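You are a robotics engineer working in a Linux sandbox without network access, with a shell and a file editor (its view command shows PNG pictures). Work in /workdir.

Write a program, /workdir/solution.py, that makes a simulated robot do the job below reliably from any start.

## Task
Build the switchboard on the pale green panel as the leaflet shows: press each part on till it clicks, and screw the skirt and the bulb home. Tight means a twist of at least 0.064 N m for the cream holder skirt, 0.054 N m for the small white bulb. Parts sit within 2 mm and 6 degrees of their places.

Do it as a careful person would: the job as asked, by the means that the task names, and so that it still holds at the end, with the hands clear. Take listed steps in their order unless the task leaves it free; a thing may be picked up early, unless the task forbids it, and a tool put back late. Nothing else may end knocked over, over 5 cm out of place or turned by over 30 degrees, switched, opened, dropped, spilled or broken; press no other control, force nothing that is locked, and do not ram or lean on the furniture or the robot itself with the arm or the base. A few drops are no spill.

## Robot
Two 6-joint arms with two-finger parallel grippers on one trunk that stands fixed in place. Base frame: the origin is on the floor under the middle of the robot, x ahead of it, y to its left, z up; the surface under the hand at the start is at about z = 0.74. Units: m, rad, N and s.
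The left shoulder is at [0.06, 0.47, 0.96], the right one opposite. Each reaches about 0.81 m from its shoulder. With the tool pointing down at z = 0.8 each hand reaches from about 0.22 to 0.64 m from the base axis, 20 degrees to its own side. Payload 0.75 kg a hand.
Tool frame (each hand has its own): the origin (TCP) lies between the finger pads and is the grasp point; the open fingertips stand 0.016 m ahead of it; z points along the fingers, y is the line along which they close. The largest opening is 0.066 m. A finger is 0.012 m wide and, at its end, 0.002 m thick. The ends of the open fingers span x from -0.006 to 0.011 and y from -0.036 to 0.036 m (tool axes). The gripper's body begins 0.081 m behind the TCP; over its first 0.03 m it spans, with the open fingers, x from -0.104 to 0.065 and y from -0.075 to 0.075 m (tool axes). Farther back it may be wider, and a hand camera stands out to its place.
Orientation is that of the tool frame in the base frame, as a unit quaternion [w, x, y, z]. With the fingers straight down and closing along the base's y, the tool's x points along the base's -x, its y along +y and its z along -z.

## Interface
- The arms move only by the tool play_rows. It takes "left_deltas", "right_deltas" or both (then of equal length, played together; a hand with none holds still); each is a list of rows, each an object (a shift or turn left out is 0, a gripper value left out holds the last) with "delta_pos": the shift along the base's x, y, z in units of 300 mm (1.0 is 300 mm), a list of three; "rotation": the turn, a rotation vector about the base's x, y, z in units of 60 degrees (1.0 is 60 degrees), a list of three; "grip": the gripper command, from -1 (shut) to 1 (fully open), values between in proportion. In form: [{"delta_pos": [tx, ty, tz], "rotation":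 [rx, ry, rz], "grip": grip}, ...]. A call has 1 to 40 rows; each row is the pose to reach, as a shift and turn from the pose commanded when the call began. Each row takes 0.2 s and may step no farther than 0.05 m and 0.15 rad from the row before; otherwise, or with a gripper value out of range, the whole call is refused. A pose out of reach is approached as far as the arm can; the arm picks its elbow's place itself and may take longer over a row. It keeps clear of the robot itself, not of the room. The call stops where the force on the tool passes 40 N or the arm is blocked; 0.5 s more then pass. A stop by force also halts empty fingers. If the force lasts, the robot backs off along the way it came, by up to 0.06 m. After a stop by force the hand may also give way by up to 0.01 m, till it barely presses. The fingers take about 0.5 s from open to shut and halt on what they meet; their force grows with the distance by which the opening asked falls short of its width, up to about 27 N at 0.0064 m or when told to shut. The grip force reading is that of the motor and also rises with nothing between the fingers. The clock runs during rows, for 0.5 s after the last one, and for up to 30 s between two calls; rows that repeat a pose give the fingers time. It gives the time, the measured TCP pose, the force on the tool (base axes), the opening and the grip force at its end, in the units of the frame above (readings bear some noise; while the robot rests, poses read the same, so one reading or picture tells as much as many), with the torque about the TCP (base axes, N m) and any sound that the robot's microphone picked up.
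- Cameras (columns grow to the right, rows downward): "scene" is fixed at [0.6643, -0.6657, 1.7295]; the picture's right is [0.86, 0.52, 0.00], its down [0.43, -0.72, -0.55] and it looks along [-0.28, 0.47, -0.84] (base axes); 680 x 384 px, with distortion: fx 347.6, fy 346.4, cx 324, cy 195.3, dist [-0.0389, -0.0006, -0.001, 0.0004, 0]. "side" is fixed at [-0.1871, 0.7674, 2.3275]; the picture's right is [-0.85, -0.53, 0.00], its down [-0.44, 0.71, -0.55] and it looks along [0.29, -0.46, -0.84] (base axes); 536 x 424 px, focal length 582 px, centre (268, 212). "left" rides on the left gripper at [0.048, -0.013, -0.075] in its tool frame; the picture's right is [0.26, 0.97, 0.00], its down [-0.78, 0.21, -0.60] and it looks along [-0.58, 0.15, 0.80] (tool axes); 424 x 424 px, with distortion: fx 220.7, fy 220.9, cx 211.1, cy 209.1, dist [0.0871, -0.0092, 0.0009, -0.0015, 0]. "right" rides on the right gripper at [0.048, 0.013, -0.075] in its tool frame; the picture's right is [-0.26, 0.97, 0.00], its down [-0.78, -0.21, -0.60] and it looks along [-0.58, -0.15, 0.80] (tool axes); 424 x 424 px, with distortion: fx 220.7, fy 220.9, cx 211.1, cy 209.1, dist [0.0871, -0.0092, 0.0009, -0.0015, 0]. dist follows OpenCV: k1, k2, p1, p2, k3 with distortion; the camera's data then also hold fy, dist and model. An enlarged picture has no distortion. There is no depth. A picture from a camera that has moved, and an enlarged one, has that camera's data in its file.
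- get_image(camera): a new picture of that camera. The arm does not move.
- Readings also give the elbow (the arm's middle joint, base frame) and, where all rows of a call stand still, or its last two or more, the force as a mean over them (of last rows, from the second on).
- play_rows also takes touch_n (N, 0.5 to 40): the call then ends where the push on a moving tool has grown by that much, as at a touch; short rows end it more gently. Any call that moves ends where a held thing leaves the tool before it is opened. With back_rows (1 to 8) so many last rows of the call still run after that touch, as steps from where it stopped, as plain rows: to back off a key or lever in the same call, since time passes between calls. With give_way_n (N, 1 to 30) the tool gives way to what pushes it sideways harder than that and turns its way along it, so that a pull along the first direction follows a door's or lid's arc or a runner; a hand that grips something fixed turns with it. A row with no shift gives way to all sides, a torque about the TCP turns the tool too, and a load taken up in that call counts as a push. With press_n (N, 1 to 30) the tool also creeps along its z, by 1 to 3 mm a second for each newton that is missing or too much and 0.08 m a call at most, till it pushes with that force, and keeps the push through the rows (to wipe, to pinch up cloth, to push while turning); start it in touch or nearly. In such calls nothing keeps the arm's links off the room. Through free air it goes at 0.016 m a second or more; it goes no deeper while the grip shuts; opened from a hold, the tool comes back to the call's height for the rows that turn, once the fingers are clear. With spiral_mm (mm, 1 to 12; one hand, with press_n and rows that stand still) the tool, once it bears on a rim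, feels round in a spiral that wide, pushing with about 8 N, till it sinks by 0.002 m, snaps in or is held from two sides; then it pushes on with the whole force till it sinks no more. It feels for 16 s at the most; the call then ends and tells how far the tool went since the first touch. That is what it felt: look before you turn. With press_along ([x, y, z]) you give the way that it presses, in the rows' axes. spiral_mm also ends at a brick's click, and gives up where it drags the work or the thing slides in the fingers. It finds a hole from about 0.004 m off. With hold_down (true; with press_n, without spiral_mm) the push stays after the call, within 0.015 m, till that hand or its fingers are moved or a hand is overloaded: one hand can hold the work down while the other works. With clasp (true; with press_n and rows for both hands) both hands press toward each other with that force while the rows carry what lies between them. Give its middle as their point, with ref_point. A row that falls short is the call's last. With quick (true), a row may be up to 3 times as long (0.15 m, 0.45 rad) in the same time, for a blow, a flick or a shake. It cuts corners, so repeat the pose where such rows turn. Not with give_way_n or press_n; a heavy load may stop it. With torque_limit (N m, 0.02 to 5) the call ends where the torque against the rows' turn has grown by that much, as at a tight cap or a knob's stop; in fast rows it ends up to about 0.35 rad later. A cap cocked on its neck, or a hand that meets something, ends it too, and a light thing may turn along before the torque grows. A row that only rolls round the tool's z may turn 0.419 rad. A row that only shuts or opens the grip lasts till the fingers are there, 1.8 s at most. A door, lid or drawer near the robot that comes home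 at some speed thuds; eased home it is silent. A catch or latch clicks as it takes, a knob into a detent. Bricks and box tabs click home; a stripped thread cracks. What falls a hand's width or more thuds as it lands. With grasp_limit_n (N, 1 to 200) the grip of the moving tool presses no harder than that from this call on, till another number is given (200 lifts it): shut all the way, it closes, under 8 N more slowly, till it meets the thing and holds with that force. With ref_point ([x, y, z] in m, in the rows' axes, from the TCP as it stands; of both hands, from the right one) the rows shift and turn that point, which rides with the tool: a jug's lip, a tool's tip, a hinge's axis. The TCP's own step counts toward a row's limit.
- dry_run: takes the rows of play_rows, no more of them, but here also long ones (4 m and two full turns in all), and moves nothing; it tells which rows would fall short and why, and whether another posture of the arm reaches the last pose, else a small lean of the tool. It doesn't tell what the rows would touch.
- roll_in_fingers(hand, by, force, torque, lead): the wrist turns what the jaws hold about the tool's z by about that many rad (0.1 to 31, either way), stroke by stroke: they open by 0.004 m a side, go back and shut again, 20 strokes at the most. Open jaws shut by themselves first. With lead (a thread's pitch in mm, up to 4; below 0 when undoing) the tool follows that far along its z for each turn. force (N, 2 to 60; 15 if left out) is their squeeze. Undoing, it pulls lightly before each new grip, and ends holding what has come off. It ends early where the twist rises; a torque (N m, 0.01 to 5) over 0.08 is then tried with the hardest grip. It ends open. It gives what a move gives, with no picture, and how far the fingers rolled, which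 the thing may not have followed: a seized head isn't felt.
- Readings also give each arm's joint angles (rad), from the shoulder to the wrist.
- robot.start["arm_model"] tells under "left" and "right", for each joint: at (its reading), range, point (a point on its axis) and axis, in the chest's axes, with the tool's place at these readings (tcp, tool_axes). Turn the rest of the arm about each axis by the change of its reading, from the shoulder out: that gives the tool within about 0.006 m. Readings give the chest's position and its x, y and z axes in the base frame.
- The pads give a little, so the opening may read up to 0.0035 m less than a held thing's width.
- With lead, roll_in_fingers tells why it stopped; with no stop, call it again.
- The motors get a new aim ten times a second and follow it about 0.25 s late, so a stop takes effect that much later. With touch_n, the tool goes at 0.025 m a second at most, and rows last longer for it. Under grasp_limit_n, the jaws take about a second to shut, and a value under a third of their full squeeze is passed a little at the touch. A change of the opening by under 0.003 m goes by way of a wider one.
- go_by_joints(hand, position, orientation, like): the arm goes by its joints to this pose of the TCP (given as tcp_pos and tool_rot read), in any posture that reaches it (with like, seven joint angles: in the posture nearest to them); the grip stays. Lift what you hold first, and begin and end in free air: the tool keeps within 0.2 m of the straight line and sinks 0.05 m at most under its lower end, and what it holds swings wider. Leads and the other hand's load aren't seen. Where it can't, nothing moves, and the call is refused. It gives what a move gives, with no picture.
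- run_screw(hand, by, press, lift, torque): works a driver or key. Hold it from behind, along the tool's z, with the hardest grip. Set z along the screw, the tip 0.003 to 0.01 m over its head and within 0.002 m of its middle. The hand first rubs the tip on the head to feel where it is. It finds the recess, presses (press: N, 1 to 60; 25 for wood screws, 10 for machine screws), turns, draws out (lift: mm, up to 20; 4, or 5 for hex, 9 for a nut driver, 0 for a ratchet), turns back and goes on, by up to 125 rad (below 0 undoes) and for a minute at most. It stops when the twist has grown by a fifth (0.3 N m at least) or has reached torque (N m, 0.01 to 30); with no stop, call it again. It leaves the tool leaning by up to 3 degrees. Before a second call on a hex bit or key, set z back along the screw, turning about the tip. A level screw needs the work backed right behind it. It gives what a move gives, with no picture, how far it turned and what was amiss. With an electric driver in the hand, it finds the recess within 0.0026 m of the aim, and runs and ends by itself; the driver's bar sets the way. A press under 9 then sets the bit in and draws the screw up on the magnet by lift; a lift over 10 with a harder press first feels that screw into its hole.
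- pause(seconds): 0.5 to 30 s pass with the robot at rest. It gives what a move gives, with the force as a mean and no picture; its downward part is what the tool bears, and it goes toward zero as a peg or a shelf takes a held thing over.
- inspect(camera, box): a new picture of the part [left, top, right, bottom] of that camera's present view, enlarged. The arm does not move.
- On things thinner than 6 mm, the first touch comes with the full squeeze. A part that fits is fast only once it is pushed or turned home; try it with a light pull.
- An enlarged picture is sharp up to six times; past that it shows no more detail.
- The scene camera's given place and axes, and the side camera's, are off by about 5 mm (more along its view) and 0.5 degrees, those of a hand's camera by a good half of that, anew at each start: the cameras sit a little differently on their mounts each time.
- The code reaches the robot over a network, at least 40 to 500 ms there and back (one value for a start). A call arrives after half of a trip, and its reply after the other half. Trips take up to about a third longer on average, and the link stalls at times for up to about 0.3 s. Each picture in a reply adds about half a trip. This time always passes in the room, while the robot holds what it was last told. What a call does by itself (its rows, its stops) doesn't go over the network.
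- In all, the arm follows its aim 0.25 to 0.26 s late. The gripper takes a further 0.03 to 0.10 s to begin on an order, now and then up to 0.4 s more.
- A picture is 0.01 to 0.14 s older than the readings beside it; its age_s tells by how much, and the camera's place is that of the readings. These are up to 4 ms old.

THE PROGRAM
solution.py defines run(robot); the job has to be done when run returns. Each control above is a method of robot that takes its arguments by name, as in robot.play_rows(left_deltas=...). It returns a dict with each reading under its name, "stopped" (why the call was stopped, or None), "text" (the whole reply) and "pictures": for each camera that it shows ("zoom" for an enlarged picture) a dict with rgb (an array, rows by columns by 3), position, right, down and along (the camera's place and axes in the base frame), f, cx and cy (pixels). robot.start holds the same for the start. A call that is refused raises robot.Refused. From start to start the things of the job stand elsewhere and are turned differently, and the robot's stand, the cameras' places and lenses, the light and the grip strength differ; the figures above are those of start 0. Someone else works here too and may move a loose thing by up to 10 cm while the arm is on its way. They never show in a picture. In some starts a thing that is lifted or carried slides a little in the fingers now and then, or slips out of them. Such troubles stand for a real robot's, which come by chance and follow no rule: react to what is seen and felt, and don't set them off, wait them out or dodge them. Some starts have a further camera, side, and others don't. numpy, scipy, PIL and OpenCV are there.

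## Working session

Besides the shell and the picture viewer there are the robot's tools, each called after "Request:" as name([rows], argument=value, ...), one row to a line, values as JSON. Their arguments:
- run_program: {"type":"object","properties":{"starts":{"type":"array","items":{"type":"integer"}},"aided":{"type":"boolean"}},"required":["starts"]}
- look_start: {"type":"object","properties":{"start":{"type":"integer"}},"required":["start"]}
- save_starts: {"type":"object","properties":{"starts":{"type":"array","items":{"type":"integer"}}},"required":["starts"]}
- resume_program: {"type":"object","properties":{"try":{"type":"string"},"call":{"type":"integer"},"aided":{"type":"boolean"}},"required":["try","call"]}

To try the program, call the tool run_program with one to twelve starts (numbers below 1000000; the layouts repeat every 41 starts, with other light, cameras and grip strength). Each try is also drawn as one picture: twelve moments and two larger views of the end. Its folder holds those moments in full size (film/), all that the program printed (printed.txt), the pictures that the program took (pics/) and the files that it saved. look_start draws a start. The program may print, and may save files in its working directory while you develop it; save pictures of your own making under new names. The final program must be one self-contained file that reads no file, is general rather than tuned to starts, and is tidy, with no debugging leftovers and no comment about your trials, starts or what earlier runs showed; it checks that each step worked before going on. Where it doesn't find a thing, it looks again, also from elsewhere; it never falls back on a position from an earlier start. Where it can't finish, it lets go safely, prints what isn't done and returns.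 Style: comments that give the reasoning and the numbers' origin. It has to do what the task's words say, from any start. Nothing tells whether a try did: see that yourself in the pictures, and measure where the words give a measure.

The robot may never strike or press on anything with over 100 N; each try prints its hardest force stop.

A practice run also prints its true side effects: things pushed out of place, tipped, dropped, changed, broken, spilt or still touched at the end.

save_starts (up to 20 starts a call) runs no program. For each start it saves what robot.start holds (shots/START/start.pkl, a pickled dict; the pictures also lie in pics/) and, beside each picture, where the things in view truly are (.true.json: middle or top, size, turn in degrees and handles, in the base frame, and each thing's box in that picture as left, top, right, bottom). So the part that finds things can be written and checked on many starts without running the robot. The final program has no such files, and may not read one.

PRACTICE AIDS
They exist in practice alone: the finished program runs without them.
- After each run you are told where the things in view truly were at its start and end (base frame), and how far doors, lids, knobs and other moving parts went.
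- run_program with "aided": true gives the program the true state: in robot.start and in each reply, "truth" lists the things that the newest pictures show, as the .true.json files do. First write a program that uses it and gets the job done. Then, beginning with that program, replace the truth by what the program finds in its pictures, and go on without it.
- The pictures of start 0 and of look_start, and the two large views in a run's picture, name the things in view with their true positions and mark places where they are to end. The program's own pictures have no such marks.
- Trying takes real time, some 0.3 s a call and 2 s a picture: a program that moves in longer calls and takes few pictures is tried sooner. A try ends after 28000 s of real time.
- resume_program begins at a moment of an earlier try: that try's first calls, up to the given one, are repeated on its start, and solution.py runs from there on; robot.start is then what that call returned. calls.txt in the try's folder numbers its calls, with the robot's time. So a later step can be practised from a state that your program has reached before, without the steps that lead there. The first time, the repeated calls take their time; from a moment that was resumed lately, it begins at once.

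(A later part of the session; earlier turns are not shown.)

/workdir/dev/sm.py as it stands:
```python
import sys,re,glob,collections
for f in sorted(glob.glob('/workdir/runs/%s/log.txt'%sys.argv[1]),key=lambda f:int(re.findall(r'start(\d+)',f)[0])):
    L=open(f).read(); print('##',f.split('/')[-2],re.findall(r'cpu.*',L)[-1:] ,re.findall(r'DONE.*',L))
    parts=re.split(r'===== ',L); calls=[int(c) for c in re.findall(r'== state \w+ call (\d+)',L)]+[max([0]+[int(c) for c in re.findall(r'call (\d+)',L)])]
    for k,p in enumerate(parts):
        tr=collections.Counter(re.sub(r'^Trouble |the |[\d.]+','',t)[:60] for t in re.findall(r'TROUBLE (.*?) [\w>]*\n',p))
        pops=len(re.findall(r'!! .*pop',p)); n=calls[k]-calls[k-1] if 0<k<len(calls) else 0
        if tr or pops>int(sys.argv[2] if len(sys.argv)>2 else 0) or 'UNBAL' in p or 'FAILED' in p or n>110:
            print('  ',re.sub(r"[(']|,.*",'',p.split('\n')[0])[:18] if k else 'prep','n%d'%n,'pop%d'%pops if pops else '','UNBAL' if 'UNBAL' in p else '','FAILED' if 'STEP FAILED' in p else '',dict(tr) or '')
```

Request:
run_program(starts=[20,21,22,23,24,26,27,28,29,30,31,36])

```text
start 20: the program ran to its end; ended at 1959 s after 1154 calls; force stops 0; side effects: none; picture: runs/025_start20/film.png
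truly, at the start (base frame, m): black circuit breaker middle [0.538, 0.234, 0.77], turned 137.0 degrees; white fuse base middle [0.37, 0.238, 0.758], turned -149.0 degrees; white fuse carrier middle [0.455, 0.27, 0.751], turned -94.0 degrees; brown fuse base middle [0.594, -0.133, 0.758], turned -18.0 degrees; brown fuse carrier middle [0.564, 0.085, 0.762], turned -37.0 degrees; cream light switch middle [0.285, -0.16, 0.752], turned 162.0 degrees; cream light switch middle [0.39, 0.323, 0.752], turned -76.0 degrees; cream light switch middle [0.379, 0.168, 0.761], turned 125.0 degrees; rubber cable bush middle [0.658, 0.158, 0.748], turned -66.0 degrees; rubber cable bush middle [0.397, 0.003, 0.757], turned -21.0 degrees; pilot lamp body middle [0.621, 0.025, 0.749], turned 178.0 degrees; red lamp lens middle [0.314, 0.26, 0.748], turned -75.0 degrees; grey fan regulator middle [0.41, -0.376, 0.766], turned -126.0 degrees; black regulator knob middle [0.515, -0.676, 0.748], turned -108.0 degrees; outlet contact base middle [0.535, -0.371, 0.759], turned -148.0 degrees; white outlet cover middle [0.621, -0.521, 0.752], turned -73.0 degrees
truly, at the end (base frame, m): black circuit breaker middle [0.487, -0.076, 0.785], turned -90.0 degrees; white fuse base middle [0.487, -0.124, 0.773], turned 90.0 degrees; white fuse carrier middle [0.487, -0.124, 0.784], turned -90.0 degrees; brown fuse base middle [0.487, -0.168, 0.773], turned -90.0 degrees; brown fuse carrier middle [0.487, -0.168, 0.784], turned -90.0 degrees; cream light switch middle [0.409, -0.072, 0.775], turned 90.0 degrees; cream light switch middle [0.409, -0.148, 0.775], turned 90.0 degrees; cream light switch middle [0.409, -0.11, 0.775], turned -89.0 degrees; rubber cable bush middle [0.364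, -0.091, 0.772], turned -109.0 degrees; rubber cable bush middle [0.364, -0.131, 0.772], turned 3.0 degrees; pilot lamp body middle [0.494, -0.203, 0.776], turned -161.0 degrees; red lamp lens middle [0.494, -0.203, 0.789], turned -142.0 degrees; grey fan regulator middle [0.403, -0.201, 0.78], turned 90.0 degrees; black regulator knob middle [0.403, -0.201, 0.795], turned -148.0 degrees; outlet contact base middle [0.403, -0.27, 0.773], turned -90.0 degrees; white outlet cover middle [0.403, -0.27, 0.782], turned 90.0 degrees
DONE [] {}

start 21: the program ran to its end; ended at 1904 s after 1116 calls; force stops 0; side effects: none; picture: runs/025_start21/film.png
truly, at the start (base frame, m): black circuit breaker middle [0.507, 0.076, 0.77], turned -10.0 degrees; white fuse base middle [0.624, -0.082, 0.758], turned 104.0 degrees; white fuse carrier middle [0.347, 0.126, 0.753], turned 170.0 degrees; brown fuse base middle [0.668, 0.185, 0.754], turned 170.0 degrees; brown fuse carrier middle [0.555, 0.227, 0.762], turned 28.0 degrees; cream light switch middle [0.503, 0.362, 0.752], turned 135.0 degrees; cream light switch middle [0.424, 0.332, 0.752], turned 108.0 degrees; cream light switch middle [0.483, 0.247, 0.761], turned -25.0 degrees; rubber cable bush middle [0.619, 0.247, 0.757], turned 68.0 degrees; rubber cable bush middle [0.454, 0.171, 0.757], turned 107.0 degrees; pilot lamp body middle [0.464, 0.058, 0.761], turned 94.0 degrees; red lamp lens middle [0.346, -0.042, 0.748], turned 14.0 degrees; grey fan regulator middle [0.413, -0.378, 0.766], turned -143.0 degrees; black regulator knob middle [0.644, -0.345, 0.757], turned 87.0 degrees; outlet contact base middle [0.569, -0.481, 0.759], turned 160.0 degrees; white outlet cover middle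 [0.463, -0.548, 0.754], turned 141.0 degrees
truly, at the end (base frame, m): black circuit breaker middle [0.538, -0.024, 0.785], turned -89.0 degrees; white fuse base middle [0.538, -0.072, 0.773], turned 90.0 degrees; white fuse carrier middle [0.537, -0.072, 0.784], turned 90.0 degrees; brown fuse base middle [0.538, -0.116, 0.773], turned -91.0 degrees; brown fuse carrier middle [0.537, -0.116, 0.784], turned 89.0 degrees; cream light switch middle [0.46, -0.058, 0.775], turned -90.0 degrees; cream light switch middle [0.46, -0.096, 0.775], turned -90.0 degrees; cream light switch middle [0.46, -0.02, 0.775], turned 90.0 degrees; rubber cable bush middle [0.415, -0.079, 0.772], turned 31.0 degrees; rubber cable bush middle [0.415, -0.039, 0.772], turned 77.0 degrees; pilot lamp body middle [0.545, -0.151, 0.776], turned 147.0 degrees; red lamp lens middle [0.545, -0.151, 0.789], turned -160.0 degrees; grey fan regulator middle [0.454, -0.149, 0.78], turned -90.0 degrees; black regulator knob middle [0.454, -0.149, 0.795], turned -81.0 degrees; outlet contact base middle [0.454, -0.218, 0.773], turned 90.0 degrees; white outlet cover middle [0.454, -0.218, 0.782], turned -90.0 degrees
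DONE [] {}

start 22: the program ran to its end; ended at 2002 s after 1043 calls; force stops 0; side effects: none; picture: runs/025_start22/film.png
truly, at the start (base frame, m): black circuit breaker middle [0.517, 0.208, 0.77], turned 65.0 degrees; white fuse base middle [0.507, 0.462, 0.749], turned -10.0 degrees; white fuse carrier middle [0.344, 0.153, 0.762], turned -125.0 degrees; brown fuse base middle [0.627, 0.282, 0.754], turned -87.0 degrees; brown fuse carrier middle [0.302, 0.306, 0.758], turned 118.0 degrees; cream light switch middle [0.581, 0.065, 0.761], turned 103.0 degrees; cream light switch middle [0.381, 0.445, 0.752], turned 17.0 degrees; cream light switch middle [0.565, 0.372, 0.761], turned -90.0 degrees; rubber cable bush middle [0.36, 0.369, 0.757], turned 172.0 degrees; rubber cable bush middle [0.631, -0.044, 0.748], turned -115.0 degrees; pilot lamp body middle [0.435, 0.21, 0.761], turned 135.0 degrees; red lamp lens middle [0.378, 0.243, 0.757], turned -1.0 degrees; grey fan regulator middle [0.45, -0.207, 0.766], turned -114.0 degrees; black regulator knob middle [0.517, -0.199, 0.757], turned 136.0 degrees; outlet contact base middle [0.372, -0.444, 0.759], turned -109.0 degrees; white outlet cover middle [0.614, -0.39, 0.753], turned -165.0 degrees
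truly, at the end (base frame, m): black circuit breaker middle [0.489, 0.076, 0.785], turned -90.0 degrees; white fuse base middle [0.488, 0.028, 0.773], turned 90.0 degrees; white fuse carrier middle [0.488, 0.028, 0.784], turned 90.0 degrees; brown fuse base middle [0.488, -0.016, 0.773], turned -90.0 degrees; brown fuse carrier middle [0.488, -0.016, 0.784], turned -90.0 degrees; cream light switch middle [0.411, 0.08, 0.775], turned 90.0 degrees; cream light switch middle [0.41, 0.042, 0.775], turned -90.0 degrees; cream light switch middle [0.41, 0.004, 0.775], turned 90.0 degrees; rubber cable bush middle [0.366, 0.061, 0.772], turned 137.0 degrees; rubber cable bush middle [0.365, 0.021, 0.772], turned 153.0 degrees; pilot lamp body middle [0.495, -0.051, 0.776], turned -61.0 degrees; red lamp lens middle [0.495, -0.051, 0.789], turned -98.0 degrees; grey fan regulator middle [0.404, -0.049, 0.78], turned 180.0 degrees; black regulator knob middle [0.404, -0.049, 0.795], turned -159.0 degrees; outlet contact base middle [0.404, -0.118, 0.773], turned -90.0 degrees; white outlet cover middle [0.404, -0.118, 0.782], turned 90.0 degrees
DONE [] {}

start 23: the program ran to its end; ended at 2561 s after 1565 calls; force stops 0; side effects: none; picture: runs/025_start23/film.png
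truly, at the start (base frame, m): black circuit breaker middle [0.37, 0.315, 0.77], turned -179.0 degrees; white fuse base middle [0.631, 0.251, 0.758], turned 167.0 degrees; white fuse carrier middle [0.463, 0.33, 0.762], turned -137.0 degrees; brown fuse base middle [0.661, 0.369, 0.757], turned 44.0 degrees; brown fuse carrier middle [0.573, 0.463, 0.762], turned 173.0 degrees; cream light switch middle [0.514, 0.568, 0.752], turned -99.0 degrees; cream light switch middle [0.549, 0.299, 0.761], turned -86.0 degrees; cream light switch middle [0.636, 0.475, 0.761], turned 79.0 degrees; rubber cable bush middle [0.347, 0.428, 0.748], turned 69.0 degrees; rubber cable bush middle [0.531, 0.604, 0.748], turned -29.0 degrees; pilot lamp body middle [0.716, 0.488, 0.752], turned 118.0 degrees; red lamp lens middle [0.433, 0.588, 0.748], turned -153.0 degrees; grey fan regulator middle [0.387, -0.1, 0.766], turned 19.0 degrees; black regulator knob middle [0.614, 0.011, 0.757], turned 91.0 degrees; outlet contact base middle [0.681, -0.187, 0.754], turned -70.0 degrees; white outlet cover middle [0.597, -0.272, 0.755], turned -136.0 degrees
truly, at the end (base frame, m): black circuit breaker middle [0.538, 0.225, 0.785], turned 90.0 degrees; white fuse base middle [0.538, 0.177, 0.773], turned 90.0 degrees; white fuse carrier middle [0.537, 0.177, 0.784], turned 90.0 degrees; brown fuse base middle [0.538, 0.133, 0.773], turned 90.0 degrees; brown fuse carrier middle [0.537, 0.133, 0.784], turned -90.0 degrees; cream light switch middle [0.46, 0.153, 0.775], turned 90.0 degrees; cream light switch middle [0.46, 0.229, 0.775], turned 90.0 degrees; cream light switch middle [0.46, 0.191, 0.775], turned -90.0 degrees; rubber cable bush middle [0.415, 0.21, 0.772], turned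 -2.0 degrees; rubber cable bush middle [0.415, 0.17, 0.772], turned 112.0 degrees; pilot lamp body middle [0.545, 0.098, 0.776], turned 154.0 degrees; red lamp lens middle [0.545, 0.098, 0.789], turned -87.0 degrees; grey fan regulator middle [0.454, 0.1, 0.78], turned 0.0 degrees; black regulator knob middle [0.454, 0.1, 0.795], turned -60.0 degrees; outlet contact base middle [0.454, 0.031, 0.773], turned -90.0 degrees; white outlet cover middle [0.454, 0.031, 0.782], turned -90.0 degrees
DONE [18] {}

start 24: the program ran to its end; ended at 2739 s after 1524 calls; force stops 0; side effects: none; picture: runs/025_start24/film.png
truly, at the start (base frame, m): black circuit breaker middle [0.645, 0.104, 0.77], turned -72.0 degrees; white fuse base middle [0.419, 0.454, 0.749], turned 75.0 degrees; white fuse carrier middle [0.569, 0.365, 0.762], turned -33.0 degrees; brown fuse base middle [0.473, 0.178, 0.758], turned 148.0 degrees; brown fuse carrier middle [0.334, 0.006, 0.751], turned 25.0 degrees; cream light switch middle [0.348, 0.283, 0.757], turned -98.0 degrees; cream light switch middle [0.575, 0.203, 0.761], turned -126.0 degrees; cream light switch middle [0.434, 0.295, 0.761], turned 3.0 degrees; rubber cable bush middle [0.673, 0.322, 0.748], turned -78.0 degrees; rubber cable bush middle [0.629, 0.368, 0.757], turned 136.0 degrees; pilot lamp body middle [0.449, 0.34, 0.761], turned -91.0 degrees; red lamp lens middle [0.643, 0.247, 0.757], turned -116.0 degrees; grey fan regulator middle [0.429, -0.436, 0.766], turned -176.0 degrees; black regulator knob middle [0.467, -0.373, 0.757], turned -113.0 degrees; outlet contact base middle [0.582, -0.222, 0.759], turned 108.0 degrees; white outlet cover middle [0.561, -0.387, 0.755], turned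 -42.0 degrees
truly, at the end (base frame, m): black circuit breaker middle [0.536, 0.074, 0.785], turned -90.0 degrees; white fuse base middle [0.536, 0.026, 0.773], turned -90.0 degrees; white fuse carrier middle [0.536, 0.026, 0.784], turned -90.0 degrees; brown fuse base middle [0.536, -0.018, 0.773], turned 89.0 degrees; brown fuse carrier middle [0.536, -0.018, 0.784], turned -91.0 degrees; cream light switch middle [0.458, 0.04, 0.775], turned 89.0 degrees; cream light switch middle [0.458, 0.078, 0.775], turned -90.0 degrees; cream light switch middle [0.458, 0.002, 0.775], turned -90.0 degrees; rubber cable bush middle [0.413, 0.019, 0.772], turned -131.0 degrees; rubber cable bush middle [0.413, 0.059, 0.772], turned 100.0 degrees; pilot lamp body middle [0.543, -0.053, 0.776], turned 51.0 degrees; red lamp lens middle [0.543, -0.053, 0.789], turned -4.0 degrees; grey fan regulator middle [0.452, -0.051, 0.78], turned 90.0 degrees; black regulator knob middle [0.452, -0.051, 0.795], turned -82.0 degrees; outlet contact base middle [0.452, -0.12, 0.773], turned -90.0 degrees; white outlet cover middle [0.452, -0.12, 0.782], turned -91.0 degrees
DONE [18] {}

start 26: the program ran to its end; ended at 2527 s after 1564 calls; force stops 0; side effects: none; picture: runs/025_start26/film.png
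truly, at the start (base frame, m): black circuit breaker middle [0.618, -0.101, 0.768], turned -151.0 degrees; white fuse base middle [0.481, 0.453, 0.749], turned -72.0 degrees; white fuse carrier middle [0.584, 0.142, 0.762], turned -79.0 degrees; brown fuse base middle [0.594, 0.02, 0.758], turned 92.0 degrees; brown fuse carrier middle [0.379, 0.222, 0.762], turned 3.0 degrees; cream light switch middle [0.32, 0.285, 0.761], turned 60.0 degrees; cream light switch middle [0.286, 0.369, 0.752], turned 164.0 degrees; cream light switch middle [0.4, 0.379, 0.761], turned 96.0 degrees; rubber cable bush middle [0.4, 0.335, 0.757], turned 39.0 degrees; rubber cable bush middle [0.296, -0.057, 0.748], turned 173.0 degrees; pilot lamp body middle [0.603, 0.321, 0.761], turned -20.0 degrees; red lamp lens middle [0.543, 0.197, 0.757], turned -3.0 degrees; grey fan regulator middle [0.511, -0.428, 0.766], turned -56.0 degrees; black regulator knob middle [0.322, -0.356, 0.757], turned -12.0 degrees; outlet contact base middle [0.381, -0.459, 0.756], turned -145.0 degrees; white outlet cover middle [0.427, -0.301, 0.755], turned 156.0 degrees
truly, at the end (base frame, m): black circuit breaker middle [0.487, 0.074, 0.785], turned -90.0 degrees; white fuse base middle [0.487, 0.026, 0.773], turned 90.0 degrees; white fuse carrier middle [0.486, 0.026, 0.784], turned -90.0 degrees; brown fuse base middle [0.486, -0.018, 0.773], turned 90.0 degrees; brown fuse carrier middle [0.486, -0.018, 0.784], turned 90.0 degrees; cream light switch middle [0.409, 0.078, 0.775], turned 90.0 degrees; cream light switch middle [0.409, 0.002, 0.775], turned 90.0 degrees; cream light switch middle [0.409, 0.04, 0.775], turned 90.0 degrees; rubber cable bush middle [0.364, 0.019, 0.772], turned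 -136.0 degrees; rubber cable bush middle [0.364, 0.059, 0.772], turned 137.0 degrees; pilot lamp body middle [0.493, -0.053, 0.776], turned 20.0 degrees; red lamp lens middle [0.493, -0.053, 0.789], turned 48.0 degrees; grey fan regulator middle [0.402, -0.051, 0.78], turned 180.0 degrees; black regulator knob middle [0.402, -0.051, 0.795], turned 162.0 degrees; outlet contact base middle [0.402, -0.12, 0.773], turned -90.0 degrees; white outlet cover middle [0.402, -0.12, 0.782], turned 90.0 degrees
DONE [18] {}

start 27: the program ran to its end; ended at 2893 s after 1741 calls; force stops 0; side effects: none; picture: runs/025_start27/film.png
truly, at the start (base frame, m): black circuit breaker middle [0.64, 0.271, 0.761], turned 41.0 degrees; white fuse base middle [0.554, 0.383, 0.758], turned 81.0 degrees; white fuse carrier middle [0.341, 0.451, 0.753], turned -111.0 degrees; brown fuse base middle [0.597, -0.001, 0.758], turned -124.0 degrees; brown fuse carrier middle [0.295, 0.3, 0.753], turned 22.0 degrees; cream light switch middle [0.612, 0.075, 0.759], turned 54.0 degrees; cream light switch middle [0.452, 0.27, 0.761], turned -83.0 degrees; cream light switch middle [0.388, 0.192, 0.761], turned 39.0 degrees; rubber cable bush middle [0.544, 0.167, 0.757], turned 126.0 degrees; rubber cable bush middle [0.509, 0.135, 0.757], turned 115.0 degrees; pilot lamp body middle [0.405, 0.437, 0.752], turned -111.0 degrees; red lamp lens middle [0.485, 0.362, 0.757], turned 80.0 degrees; grey fan regulator middle [0.332, -0.351, 0.766], turned -172.0 degrees; black regulator knob middle [0.623, -0.232, 0.752], turned -106.0 degrees; outlet contact base middle [0.508, -0.345, 0.759], turned 106.0 degrees; white outlet cover middle [0.588, -0.374, 0.755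], turned -61.0 degrees
truly, at the end (base frame, m): black circuit breaker middle [0.486, 0.074, 0.785], turned 90.0 degrees; white fuse base middle [0.486, 0.026, 0.773], turned 90.0 degrees; white fuse carrier middle [0.486, 0.026, 0.784], turned 90.0 degrees; brown fuse base middle [0.486, -0.018, 0.773], turned -91.0 degrees; brown fuse carrier middle [0.486, -0.018, 0.784], turned 89.0 degrees; cream light switch middle [0.408, 0.079, 0.775], turned 90.0 degrees; cream light switch middle [0.408, 0.003, 0.775], turned 90.0 degrees; cream light switch middle [0.408, 0.041, 0.775], turned -90.0 degrees; rubber cable bush middle [0.363, 0.02, 0.772], turned 84.0 degrees; rubber cable bush middle [0.363, 0.06, 0.772], turned 104.0 degrees; pilot lamp body middle [0.493, -0.053, 0.776], turned 22.0 degrees; red lamp lens middle [0.493, -0.053, 0.789], turned -84.0 degrees; grey fan regulator middle [0.402, -0.05, 0.78], turned 0.0 degrees; black regulator knob middle [0.402, -0.05, 0.795], turned 91.0 degrees; outlet contact base middle [0.402, -0.119, 0.773], turned -91.0 degrees; white outlet cover middle [0.402, -0.119, 0.782], turned 90.0 degrees
DONE [18] {}

start 28: the program ran to its end; ended at 1900 s after 1022 calls; force stops 0; side effects: none; picture: runs/025_start28/film.png
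truly, at the start (base frame, m): black circuit breaker middle [0.333, 0.333, 0.77], turned 93.0 degrees; white fuse base middle [0.505, 0.463, 0.749], turned -177.0 degrees; white fuse carrier middle [0.594, -0.033, 0.762], turned 91.0 degrees; brown fuse base middle [0.339, 0.411, 0.754], turned 83.0 degrees; brown fuse carrier middle [0.548, 0.387, 0.762], turned -165.0 degrees; cream light switch middle [0.333, 0.2, 0.761], turned 127.0 degrees; cream light switch middle [0.726, 0.329, 0.752], turned 56.0 degrees; cream light switch middle [0.301, -0.022, 0.758], turned 70.0 degrees; rubber cable bush middle [0.385, -0.184, 0.757], turned -133.0 degrees; rubber cable bush middle [0.395, 0.202, 0.757], turned -38.0 degrees; pilot lamp body middle [0.423, 0.16, 0.761], turned 15.0 degrees; red lamp lens middle [0.559, 0.239, 0.757], turned -38.0 degrees; grey fan regulator middle [0.624, -0.336, 0.762], turned 169.0 degrees; black regulator knob middle [0.299, -0.235, 0.748], turned -89.0 degrees; outlet contact base middle [0.568, -0.414, 0.759], turned -174.0 degrees; white outlet cover middle [0.427, -0.462, 0.751], turned 78.0 degrees
truly, at the end (base frame, m): black circuit breaker middle [0.488, 0.075, 0.785], turned -90.0 degrees; white fuse base middle [0.488, 0.027, 0.773], turned -90.0 degrees; white fuse carrier middle [0.488, 0.027, 0.785], turned 90.0 degrees; brown fuse base middle [0.488, -0.017, 0.773], turned -90.0 degrees; brown fuse carrier middle [0.488, -0.017, 0.784], turned 90.0 degrees; cream light switch middle [0.41, 0.041, 0.775], turned 90.0 degrees; cream light switch middle [0.41, 0.003, 0.775], turned 90.0 degrees; cream light switch middle [0.41, 0.079, 0.775], turned -90.0 degrees; rubber cable bush middle [0.365, 0.02, 0.772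], turned 5.0 degrees; rubber cable bush middle [0.365, 0.06, 0.772], turned -12.0 degrees; pilot lamp body middle [0.495, -0.052, 0.776], turned 26.0 degrees; red lamp lens middle [0.495, -0.052, 0.789], turned 171.0 degrees; grey fan regulator middle [0.404, -0.05, 0.78], turned -90.0 degrees; black regulator knob middle [0.404, -0.05, 0.795], turned 3.0 degrees; outlet contact base middle [0.404, -0.119, 0.773], turned -90.0 degrees; white outlet cover middle [0.404, -0.119, 0.782], turned -91.0 degrees
DONE [] {}

start 29: the program ran to its end; ended at 2540 s after 1522 calls; force stops 0; side effects: none; picture: runs/025_start29/film.png
truly, at the start (base frame, m): black circuit breaker middle [0.626, -0.122, 0.765], turned 6.0 degrees; white fuse base middle [0.588, 0.276, 0.758], turned 147.0 degrees; white fuse carrier middle [0.479, 0.456, 0.753], turned -30.0 degrees; brown fuse base middle [0.309, 0.144, 0.757], turned -83.0 degrees; brown fuse carrier middle [0.633, 0.057, 0.751], turned 148.0 degrees; cream light switch middle [0.589, -0.051, 0.761], turned -128.0 degrees; cream light switch middle [0.434, 0.184, 0.761], turned -177.0 degrees; cream light switch middle [0.603, 0.37, 0.761], turned 26.0 degrees; rubber cable bush middle [0.436, 0.256, 0.757], turned 124.0 degrees; rubber cable bush middle [0.526, 0.17, 0.757], turned -69.0 degrees; pilot lamp body middle [0.365, 0.346, 0.761], turned 106.0 degrees; red lamp lens middle [0.3, 0.341, 0.748], turned -70.0 degrees; grey fan regulator middle [0.405, -0.38, 0.766], turned 28.0 degrees; black regulator knob middle [0.684, -0.28, 0.748], turned 3.0 degrees; outlet contact base middle [0.429, -0.248, 0.759], turned -126.0 degrees; white outlet cover middle [0.458, -0.505, 0.746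], turned -84.0 degrees
truly, at the end (base frame, m): black circuit breaker middle [0.487, 0.074, 0.785], turned 90.0 degrees; white fuse base middle [0.487, 0.026, 0.773], turned 90.0 degrees; white fuse carrier middle [0.486, 0.026, 0.784], turned 90.0 degrees; brown fuse base middle [0.487, -0.018, 0.773], turned -90.0 degrees; brown fuse carrier middle [0.486, -0.018, 0.784], turned -90.0 degrees; cream light switch middle [0.409, 0.04, 0.775], turned -90.0 degrees; cream light switch middle [0.409, 0.078, 0.775], turned 90.0 degrees; cream light switch middle [0.409, 0.002, 0.775], turned 90.0 degrees; rubber cable bush middle [0.364, 0.019, 0.772], turned -64.0 degrees; rubber cable bush middle [0.364, 0.059, 0.772], turned -46.0 degrees; pilot lamp body middle [0.494, -0.053, 0.776], turned -144.0 degrees; red lamp lens middle [0.494, -0.053, 0.789], turned 27.0 degrees; grey fan regulator middle [0.403, -0.051, 0.78], turned -90.0 degrees; black regulator knob middle [0.403, -0.051, 0.795], turned -33.0 degrees; outlet contact base middle [0.402, -0.12, 0.773], turned 90.0 degrees; white outlet cover middle [0.402, -0.12, 0.782], turned 90.0 degrees
DONE [18] {}

start 30: the program ran to its end; ended at 1866 s after 1084 calls; force stops 0; side effects: none; picture: runs/025_start30/film.png
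truly, at the start (base frame, m): black circuit breaker middle [0.49, 0.098, 0.77], turned 97.0 degrees; white fuse base middle [0.593, -0.125, 0.758], turned 132.0 degrees; white fuse carrier middle [0.54, 0.375, 0.751], turned -109.0 degrees; brown fuse base middle [0.61, 0.034, 0.757], turned -107.0 degrees; brown fuse carrier middle [0.434, 0.406, 0.753], turned -73.0 degrees; cream light switch middle [0.294, -0.1, 0.755], turned -155.0 degrees; cream light switch middle [0.394, 0.177, 0.761], turned -36.0 degrees; cream light switch middle [0.296, 0.339, 0.752], turned -25.0 degrees; rubber cable bush middle [0.314, 0.419, 0.748], turned 117.0 degrees; rubber cable bush middle [0.465, 0.341, 0.757], turned -161.0 degrees; pilot lamp body middle [0.621, 0.235, 0.749], turned 90.0 degrees; red lamp lens middle [0.546, 0.189, 0.757], turned -118.0 degrees; grey fan regulator middle [0.467, -0.266, 0.766], turned 115.0 degrees; black regulator knob middle [0.406, -0.303, 0.757], turned -120.0 degrees; outlet contact base middle [0.45, -0.509, 0.755], turned 91.0 degrees; white outlet cover middle [0.352, -0.562, 0.746], turned -112.0 degrees
truly, at the end (base frame, m): black circuit breaker middle [0.487, 0.024, 0.785], turned 91.0 degrees; white fuse base middle [0.487, -0.024, 0.773], turned 90.0 degrees; white fuse carrier middle [0.486, -0.024, 0.784], turned 90.0 degrees; brown fuse base middle [0.487, -0.068, 0.773], turned 90.0 degrees; brown fuse carrier middle [0.486, -0.068, 0.784], turned -90.0 degrees; cream light switch middle [0.409, -0.01, 0.775], turned 90.0 degrees; cream light switch middle [0.409, 0.028, 0.775], turned 90.0 degrees; cream light switch middle [0.409, -0.048, 0.775], turned 90.0 degrees; rubber cable bush middle [0.364, -0.031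, 0.772], turned -147.0 degrees; rubber cable bush middle [0.364, 0.009, 0.772], turned -35.0 degrees; pilot lamp body middle [0.494, -0.103, 0.776], turned -172.0 degrees; red lamp lens middle [0.494, -0.103, 0.789], turned -145.0 degrees; grey fan regulator middle [0.403, -0.101, 0.78], turned 0.0 degrees; black regulator knob middle [0.403, -0.101, 0.795], turned 166.0 degrees; outlet contact base middle [0.403, -0.17, 0.773], turned 90.0 degrees; white outlet cover middle [0.403, -0.17, 0.782], turned 89.0 degrees
DONE [] {}

start 31: the program ran to its end; ended at 2916 s after 1709 calls; force stops 2, the hardest at 43 N; side effects: none; picture: runs/025_start31/film.png
truly, at the start (base frame, m): black circuit breaker middle [0.357, 0.277, 0.77], turned -155.0 degrees; white fuse base middle [0.561, 0.191, 0.758], turned 106.0 degrees; white fuse carrier middle [0.622, 0.237, 0.753], turned -22.0 degrees; brown fuse base middle [0.395, 0.373, 0.749], turned -134.0 degrees; brown fuse carrier middle [0.285, 0.329, 0.753], turned 1.0 degrees; cream light switch middle [0.275, -0.193, 0.752], turned 10.0 degrees; cream light switch middle [0.293, 0.108, 0.752], turned 13.0 degrees; cream light switch middle [0.505, 0.262, 0.761], turned 166.0 degrees; rubber cable bush middle [0.305, 0.167, 0.746], turned -89.0 degrees; rubber cable bush middle [0.58, 0.136, 0.757], turned 144.0 degrees; pilot lamp body middle [0.632, 0.079, 0.752], turned 158.0 degrees; red lamp lens middle [0.407, 0.211, 0.757], turned 127.0 degrees; grey fan regulator middle [0.379, -0.399, 0.766], turned 93.0 degrees; black regulator knob middle [0.374, -0.559, 0.748], turned 150.0 degrees; outlet contact base middle [0.534, -0.598, 0.75], turned -6.0 degrees; white outlet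 cover middle [0.559, -0.32, 0.755], turned -124.0 degrees
truly, at the end (base frame, m): black circuit breaker middle [0.424, 0.034, 0.785], turned 89.0 degrees; white fuse base middle [0.423, -0.014, 0.773], turned 89.0 degrees; white fuse carrier middle [0.423, -0.015, 0.785], turned -91.0 degrees; brown fuse base middle [0.422, -0.058, 0.773], turned 89.0 degrees; brown fuse carrier middle [0.422, -0.058, 0.784], turned 90.0 degrees; cream light switch middle [0.345, 0.001, 0.775], turned -90.0 degrees; cream light switch middle [0.346, 0.039, 0.775], turned 89.0 degrees; cream light switch middle [0.344, -0.037, 0.775], turned -91.0 degrees; rubber cable bush middle [0.263, 0.003, 0.755], turned -136.0 degrees; rubber cable bush middle [0.301, 0.021, 0.772], turned 117.0 degrees; pilot lamp body middle [0.632, 0.079, 0.752], turned 158.0 degrees; red lamp lens middle [0.349, 0.27, 0.757], turned 126.0 degrees; grey fan regulator middle [0.308, -0.339, 0.766], turned 92.0 degrees; black regulator knob middle [0.374, -0.559, 0.748], turned 150.0 degrees; outlet contact base middle [0.534, -0.598, 0.75], turned -6.0 degrees; white outlet cover middle [0.489, -0.264, 0.755], turned -125.0 degrees
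In getting clear: stopped in row 10 (right hand): the force on the tool passed its limit at 40 N (the readings are from after the stop); the commanded pose is now the measured one.
In getting clear: stopped in row 10 (right hand): the force on the tool passed its limit at 43 N (the readings are from after the stop); the commanded pose is now the measured one.
FAILED [9] SystemError('dev time cap')

start 36: the program ran to its end; ended at 2432 s after 1530 calls; force stops 0; side effects: none; picture: runs/025_start36/film.png
truly, at the start (base frame, m): black circuit breaker middle [0.566, 0.262, 0.77], turned 86.0 degrees; white fuse base middle [0.587, 0.167, 0.758], turned -107.0 degrees; white fuse carrier middle [0.64, 0.316, 0.753], turned 127.0 degrees; brown fuse base middle [0.295, 0.547, 0.749], turned 78.0 degrees; brown fuse carrier middle [0.625, 0.415, 0.751], turned -15.0 degrees; cream light switch middle [0.355, 0.456, 0.761], turned -62.0 degrees; cream light switch middle [0.435, 0.561, 0.752], turned 135.0 degrees; cream light switch middle [0.339, 0.36, 0.761], turned -118.0 degrees; rubber cable bush middle [0.45, 0.367, 0.757], turned -89.0 degrees; rubber cable bush middle [0.409, 0.452, 0.757], turned -9.0 degrees; pilot lamp body middle [0.568, 0.488, 0.761], turned -176.0 degrees; red lamp lens middle [0.525, 0.512, 0.748], turned -28.0 degrees; grey fan regulator middle [0.499, -0.392, 0.757], turned -169.0 degrees; black regulator knob middle [0.28, -0.084, 0.748], turned -124.0 degrees; outlet contact base middle [0.337, -0.366, 0.755], turned -84.0 degrees; white outlet cover middle [0.401, -0.297, 0.755], turned 111.0 degrees
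truly, at the end (base frame, m): black circuit breaker middle [0.487, 0.175, 0.785], turned -90.0 degrees; white fuse base middle [0.487, 0.127, 0.773], turned -90.0 degrees; white fuse carrier middle [0.487, 0.127, 0.784], turned -90.0 degrees; brown fuse base middle [0.487, 0.083, 0.773], turned -90.0 degrees; brown fuse carrier middle [0.487, 0.083, 0.784], turned 90.0 degrees; cream light switch middle [0.409, 0.141, 0.775], turned 90.0 degrees; cream light switch middle [0.409, 0.103, 0.775], turned 90.0 degrees; cream light switch middle [0.409, 0.179, 0.775], turned 90.0 degrees; rubber cable bush middle [0.364, 0.16, 0.772], turned 91.0 degrees; rubber cable bush middle [0.364, 0.12, 0.772], turned -58.0 degrees; pilot lamp body middle [0.494, 0.048, 0.776], turned 107.0 degrees; red lamp lens middle [0.494, 0.048, 0.789], turned 21.0 degrees; grey fan regulator middle [0.403, 0.05, 0.78], turned 90.0 degrees; black regulator knob middle [0.403, 0.05, 0.795], turned -54.0 degrees; outlet contact base middle [0.403, -0.019, 0.773], turned 89.0 degrees; white outlet cover middle [0.403, -0.019, 0.782], turned 89.0 degrees
DONE [18] {}
```

```bash
cd /workdir && python3 dev/sm.py '025_*' | cut -c1-220 | head -120; cat dev/st.py
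```

```text
## 025_start20 ['cpu 193 real 1967 rss 723'] ['DONE [] {}']
   prep n0    {'Stuck no grasp takes lamp body': 2}
   12 knob n46 pop1   
   16 skirt n103 pop1   
   17 cover n51 pop1   
   18 bulb n213 pop6   
## 025_start21 ['cpu 184 real 1952 rss 780'] ['DONE [] {}']
   prep n0    {'Stuck no grasp takes white base': 1}
   16 skirt n137 pop2   {'skirt does not go down onto its thread': 1}
   18 bulb n198 pop3   {'bulb does not go down onto its thread': 2}
## 025_start22 ['cpu 142 real 1921 rss 705'] ['DONE [] {}']
   12 knob n46 pop1   
   15 outlet base n39 pop1   
   16 skirt n133    {'skirt does not go down onto its thread': 1}
   17 cover n49 pop1   
   18 bulb n203 pop6   
## 025_start23 ['cpu 171 real 2552 rss 721'] ['DONE [18] {}']
   12 knob n93 pop1   {'Stuck no grasp takes knob': 1}
   13 lens n52 pop1   
   16 skirt n139    
   18 bulb n678 pop25  FAILED 
## 025_start24 ['cpu 206 real 2726 rss 775'] ['DONE [18] {}']
   2 brown base n64    {'brown base is not where it was': 1}
   7 switch n82 pop1   
   13 lens n66 pop1   
   18 bulb n636 pop24  FAILED {'stopped in row  (right hand): held thing left tool; commande': 1}
## 025_start26 ['cpu 186 real 2547 rss 804'] ['DONE [18] {}']
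   4 brown carrier n45 pop1   
   12 knob n47 pop1   
   13 lens n52 pop1   
   16 skirt n147 pop1   
   17 cover n49 pop1   
   18 bulb n648 pop24  FAILED 
## 025_start27 ['cpu 202 real 2876 rss 773'] ['DONE [18] {}']
   7 switch n80 pop1   
   16 skirt n371 pop13   
   18 bulb n610 pop24  FAILED 
## 025_start28 ['cpu 144 real 1868 rss 796'] ['DONE [] {}']
   1 white base n40    {'white base is not where it was': 1}
   13 lens n67 pop1   
   17 cover n46 pop1   
   18 bulb n205 pop5   
## 025_start29 ['cpu 200 real 2509 rss 704'] ['DONE [18] {}']
   12 knob n48 pop1   
   13 lens n52 pop1   
   18 bulb n608 pop24  FAILED 
## 025_start30 ['cpu 157 real 1882 rss 786'] ['DONE [] {}']
   18 bulb n249 pop8   
## 025_start31 ['cpu 604 real 2907 rss 421'] []
   0 breaker n49 pop1   
   9 bush n445   FAILED {'bush does not click': 6}
   10 regulator n0    {'regulator is not to be found': 2}
## 025_start36 ['cpu 193 real 2486 rss 783'] ['DONE [18] {}']
   12 knob n48 pop1   
   16 skirt n197 pop3   
   17 cover n50 pop1   
   18 bulb n613 pop24  FAILED 
import sys,re,glob
# usage: st.py RUN STEP REGEX [first last]
L=open('/workdir/runs/%s/log.txt'%sys.argv[1]).read(); p=[p for p in L.split('===== ') if p.startswith(sys.argv[2]+' ')][0]
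out=[]
for l in p.split('\n'):
    if re.search(sys.argv[3],l):
        l=re.sub(r' +',' ',l.strip()).replace('[ ','[').replace(' ]',']').replace(' []','').replace("heard: ","").replace("; the commanded pose is now the measured one","").replace('call ','').replace('share ','')
        l=re.sub(r'\[[^\]\']*\]',lambda m:re.sub(r'(\d\.\d)\d+',r'\1',m.group(0)),l) if 'place' not in l else l
        out.append(l[:150])
a,b=(int(sys.argv[4]),int(sys.argv[5])) if len(sys.argv)>4 else (0,60)
print('##',sys.argv[1],sys.argv[2],len(out)); print('\n'.join(out[a:b]))
```

```bash
cd /workdir && for s in 23 26; do echo "--- $s"; sed -n '/===== 18/,$p' runs/025_start$s/log.txt | grep -E "stroke|TROUBLE|heard|MEND|seated|plan|mouth" | cut -c1-150 | head -70; done
```

```text
--- 23
  plan right total 4.8  pinch [ 0.   0.  50.5] lean 37 in part 38 w 45 open 56
     mouth [-0.25 -0.47 21.21] [-0.3   0.74 -0.04] [-2.8 -4.2  2.7] 42.7 []
  !! call 909 fetch>let_go>open_to ['heard: pop']
  MEND 1 holder
    246_seated share 0.59 [ 0.12 -0.13  0.33] [-0.32 -0.38 -0.03]
  !! call 919 secure>mend>press_again>press ['heard: snap']
  strokes left cost 6.5 lean 38 angle 90
    248_seated share 0.63 [-0.51 -0.22 10.02] [-0.02  0.03  0.05]
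   stroke h 10.0 turned 90 dz -6.0 tw -0.15>0.21 w 42.2 sq 9.0 [-20.5  11.8   5.5] 
    250_seated share 0.57 [-0.3  -0.11  8.6 ] [-0.08  0.57 -0.16]
  !! call 938 secure>screw_home>stroke ['heard: pop']
   stroke h 8.6 turned 90 dz -4.1 tw 0.08>0.18 w 42.3 sq 8.3 [-19.9  10.8   5.4] 
    252_seated share 0.55 [-0.63 -0.    7.97] [ 0.05  0.83 -0.13]
  MEND 1 holder
    254_seated share 0.56 [-0.08  0.33  0.26] [ 0.26 -0.02  0.01]
  !! call 951 secure>mend>press_again>press ['heard: snap']
  strokes left cost 6.5 lean 38 angle 90
    256_seated share 0.65 [-0.56 -0.17  8.28] [0.08 0.19 0.01]
  !! call 962 secure>screw_home>stroke ['heard: pop']
   stroke h 8.3 turned 90 dz -4.7 tw 0.05>0.24 w 41.7 sq 8.3 [-22.2  12.4   7.1] 
    258_seated share 0.55 [-0.51 -0.07  7.12] [ 0.1   0.49 -0.01]
  MEND 1 holder
    260_seated share 0.60 [-0.04  0.31  0.89] [ 0.31 -0.27 -0.01]
  !! call 976 secure>mend>press_again>press ['heard: snap']
  strokes left cost 6.5 lean 38 angle 90
    262_seated share 0.65 [-0.77 -0.25  7.7 ] [0.   0.27 0.06]
  !! call 986 secure>screw_home>stroke ['heard: pop']
   stroke h 7.7 turned 90 dz -2.5 tw 0.03>0.20 w 42.3 sq 8.8 [-20.8  10.3   6.9] 
    264_seated share 0.56 [-0.74 -0.11  6.31] [ 0.03  0.81 -0.16]
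  MEND 1 holder
    266_seated share 0.55 [0.19 0.11 1.37] [-0.12 -0.91  0.05]
  !! call 997 secure>mend>press_again>grip_gently>open_to ['heard: snap']
  strokes left cost 6.5 lean 38 angle 90
    268_seated share 0.66 [-0.87 -0.29  6.75] [-0.06  0.37 -0.46]
  !! call 1008 secure>screw_home>stroke ['heard: pop']
   stroke h 6.7 turned 90 dz -1.9 tw -0.20>0.26 w 42.5 sq 8.3 [-20.9  10.5   5.8] 
    270_seated share 0.53 [-0.44 -0.17  5.38] [-0.17  0.51 -0.06]
  MEND 1 holder
    272_seated share 0.56 [0.13 0.19 0.68] [ 0.1  -0.63  0.04]
  !! call 1021 secure>mend>press_again>press ['heard: snap']
  strokes left cost 6.5 lean 38 angle 90
    274_seated share 0.66 [-0.92 -0.18  6.1 ] [ 0.07  0.32 -0.09]
  !! call 1032 secure>screw_home>stroke ['heard: pop']
   stroke h 6.1 turned 90 dz -1.7 tw 0.20>0.19 w 42.4 sq 9.0 [-21.7  12.    6.8] 
    276_seated share 0.52 [-0.45  0.03  4.52] [ 0.22  0.42 -0.26]
  MEND 1 holder
    278_seated share 0.58 [-0.09  0.23  0.97] [ 0.01 -0.15  0.08]
  !! call 1045 secure>mend>press_again>press ['heard: snap']
  strokes left cost 6.5 lean 38 angle 90
    280_seated share 0.64 [-0.96 -0.33  5.48] [ 0.05  0.2  -0.05]
  !! call 1053 secure>screw_home>stroke>grip_gently>open_to ['heard: pop']
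   stroke h 5.5 turned 90 dz -1.7 tw -0.22>0.26 w 42.3 sq 8.7 [-21.3  11.2   7. ] 
    282_seated share 0.53 [-0.33 -0.04  3.56] [ 0.18  0.24 -0.24]
  MEND 1 holder
    284_seated share 0.59 [-0.04  0.25  0.97] [ 0.07 -0.13  0.02]
  !! call 1069 secure>mend>press_again>press ['heard: snap']
  strokes left cost 6.5 lean 38 angle 90
    286_seated share 0.68 [-1.01 -0.2   4.46] [ 0.17  0.44 -0.31]
  !! call 1080 secure>screw_home>stroke ['heard: pop']
   stroke h 4.5 turned 90 dz -2.2 tw 0.22>0.21 w 42.4 sq 8.7 [-18.6   9.1   8. ] 
    288_seated share 0.51 [-0.49 -0.07  2.59] [-0.07  0.72  0.07]
  MEND 1 holder
    290_seated share 0.60 [-0.21  0.01  0.64] [-0.31  0.42 -0.01]
  !! call 1092 secure>mend>press_again>press ['heard: snap']
  strokes left cost 6.5 lean 38 angle 90
    292_seated share 0.66 [-0.68 -0.26  3.61] [ 0.14 -0.06  0.06]
  !! call 1103 secure>screw_home>stroke ['heard: pop']
   stroke h 3.6 turned 90 dz -1.1 tw 0.05>0.21 w 42.5 sq 9.0 [-17.4  10.5   7.6] 
    294_seated share 0.52 [-0.3  -0.08  1.9 ] [ 0.15  0.4  -0.13]
  MEND 1 holder
--- 26
  plan right total 1.6  pinch [ 0.   0.  50.5] lean 22 in part 23 w 45 open 56
     mouth [-0.02 -0.49 22.47] [ 0.01 -0.21  0.06] [2.8 3.7 5.1] 42.9 []
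  strokes right cost 3.8 lean 8 angle 120
    258_seated share 0.77 [-0.07 -0.92  9.95] [-1.04  0.09 -0.02]
  !! call 946 secure>screw_home>stroke ['heard: pop']
   stroke h 9.9 turned 120 dz -1.8 tw 0.04>0.09 w 43.0 sq 9.2 [-14.2 -15.5   3.3] 
    260_seated share 0.76 [-0.17 -0.96  8.37] [-1.09  0.69 -0.11]
  MEND 1 holder
    262_seated share 0.54 [-0.16 -0.17  0.12] [-0.43  0.06  0.07]
  !! call 960 secure>mend>press_again>press ['heard: snap']
  strokes right cost 3.8 lean 8 angle 120
    264_seated share 0.76 [-0.    0.17  8.98] [ 0.4  -0.02  0.01]
  !! call 969 secure>screw_home>stroke>grip_gently>open_to ['heard: pop']
   stroke h 9.0 turned 120 dz -3.2 tw 0.01>0.09 w 42.5 sq 7.5 [-15.9 -15.3   2.8] 
    266_seated share 0.75 [-0.22 -1.05  7.29] [-1.17  0.55 -0.06]
  MEND 1 holder
    268_seated share 0.54 [-0.01 -0.25  0.07] [-0.88 -0.22  0.02]
  !! call 983 secure>mend>press_again>grip_gently>open_to ['heard: snap']
  strokes right cost 3.8 lean 8 angle 120
    270_seated share 0.75 [0.01 0.21 8.05] [ 0.52 -0.02 -0.02]
  !! call 995 secure>screw_home>stroke>grip_gently>open_to ['heard: pop']
   stroke h 8.1 turned 120 dz -1.2 tw 0.04>0.11 w 42.8 sq 9.9 [-14.6 -14.3   4.4] 
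    272_seated share 0.78 [-0.23 -0.94  6.01] [-1.22  0.59 -0.1 ]
  MEND 1 holder
    274_seated share 0.54 [-0.   -0.14  0.11] [-0.31 -0.1  -0.01]
  !! call 1010 secure>mend>press_again>press ['heard: snap']
  strokes right cost 3.8 lean 8 angle 120
    276_seated share 0.77 [-0.08  0.27  6.69] [0.57 0.17 0.  ]
  !! call 1021 secure>screw_home>stroke ['heard: pop']
   stroke h 6.7 turned 120 dz -1.8 tw -0.04>0.06 w 42.9 sq 9.0 [-14.8 -13.8   6.2] 
    278_seated share 0.76 [-0.26 -0.97  4.91] [-0.91  0.6  -0.1 ]
  MEND 1 holder
    280_seated share 0.54 [-0.   -0.06  0.12] [-0.01  0.05 -0.02]
  !! call 1034 secure>mend>press_again>press ['heard: snap']
  strokes right cost 3.8 lean 8 angle 120
    282_seated share 0.77 [0.01 0.28 5.73] [ 0.55 -0.01  0.02]
  !! call 1045 secure>screw_home>stroke ['heard: pop']
   stroke h 5.7 turned 120 dz -1.6 tw 0.05>0.10 w 42.6 sq 9.1 [-14.6 -14.6   5.7] 
    284_seated share 0.77 [-0.23 -0.87  3.89] [-0.87  0.31 -0.09]
  MEND 1 holder
    286_seated share 0.56 [-0.15 -0.17  0.64] [-0.49  0.1   0.01]
  !! call 1057 secure>mend>press_again>grip_gently>open_to ['heard: snap']
  strokes right cost 3.8 lean 8 angle 120
    288_seated share 0.79 [-0.08  0.02  4.44] [0.24 0.18 0.02]
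  !! call 1066 secure>screw_home>stroke>grip_gently>open_to ['heard: pop']
   stroke h 4.4 turned 120 dz -1.4 tw 0.08>0.05 w 42.9 sq 9.7 [-7.5 -6.8  5.6] 
    290_seated share 0.75 [-0.26 -0.87  2.54] [-0.9   0.58 -0.13]
  MEND 1 holder
    292_seated share 0.54 [-0.09  0.01  0.06] [ 0.41 -0.07 -0.02]
  !! call 1082 secure>mend>press_again>press ['heard: snap']
  strokes right cost 3.8 lean 8 angle 120
    294_seated share 0.78 [-0.04  0.38  3.29] [0.67 0.09 0.04]
  !! call 1094 secure>screw_home>stroke ['heard: pop']
   stroke h 3.3 turned 120 dz -1.3 tw 0.05>0.07 w 42.9 sq 8.9 [-14.2 -13.6   3.6] 
    296_seated share 0.78 [-0.27 -0.65  1.48] [-0.66  0.42 -0.16]
  MEND 1 holder
    298_seated share 0.56 [ 0.04 -0.43  0.48] [-1.31 -0.59 -0.1 ]
  !! call 1107 secure>mend>press_again>press ['heard: snap']
  strokes right cost 3.8 lean 8 angle 120
    300_seated share 0.78 [0.13 0.42 2.1 ] [ 0.72 -0.23  0.  ]
  !! call 1118 secure>screw_home>stroke ['heard: pop']
   stroke h 2.1 turned 120 dz -1.6 tw 0.08>0.15 w 42.6 sq 9.1 [-14.8 -14.8   6.3] 
    302_seated share 0.78 [-0.12 -0.65  0.4 ] [-0.77  0.39 -0.09]
  MEND 1 holder
    304_seated share 0.64 [-0.77 -0.7  -0.52] [-1.4   1.21  0.07]
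  !! call 1132 secure>mend>press_again>press ['heard: snap']
  strokes right cost 3.8 lean 8 angle 120
    306_seated share 0.78 [0.07 0.56 1.3 ] [ 0.96 -0.11 -0.04]
  !! call 1142 secure>screw_home>stroke>grip_gently>open_to ['heard: pop']
   stroke h 1.3 turned 120 dz -0.9 tw 0.03>0.12 w 42.7 sq 9.9 [-14.2 -14.4   5.1] 
```

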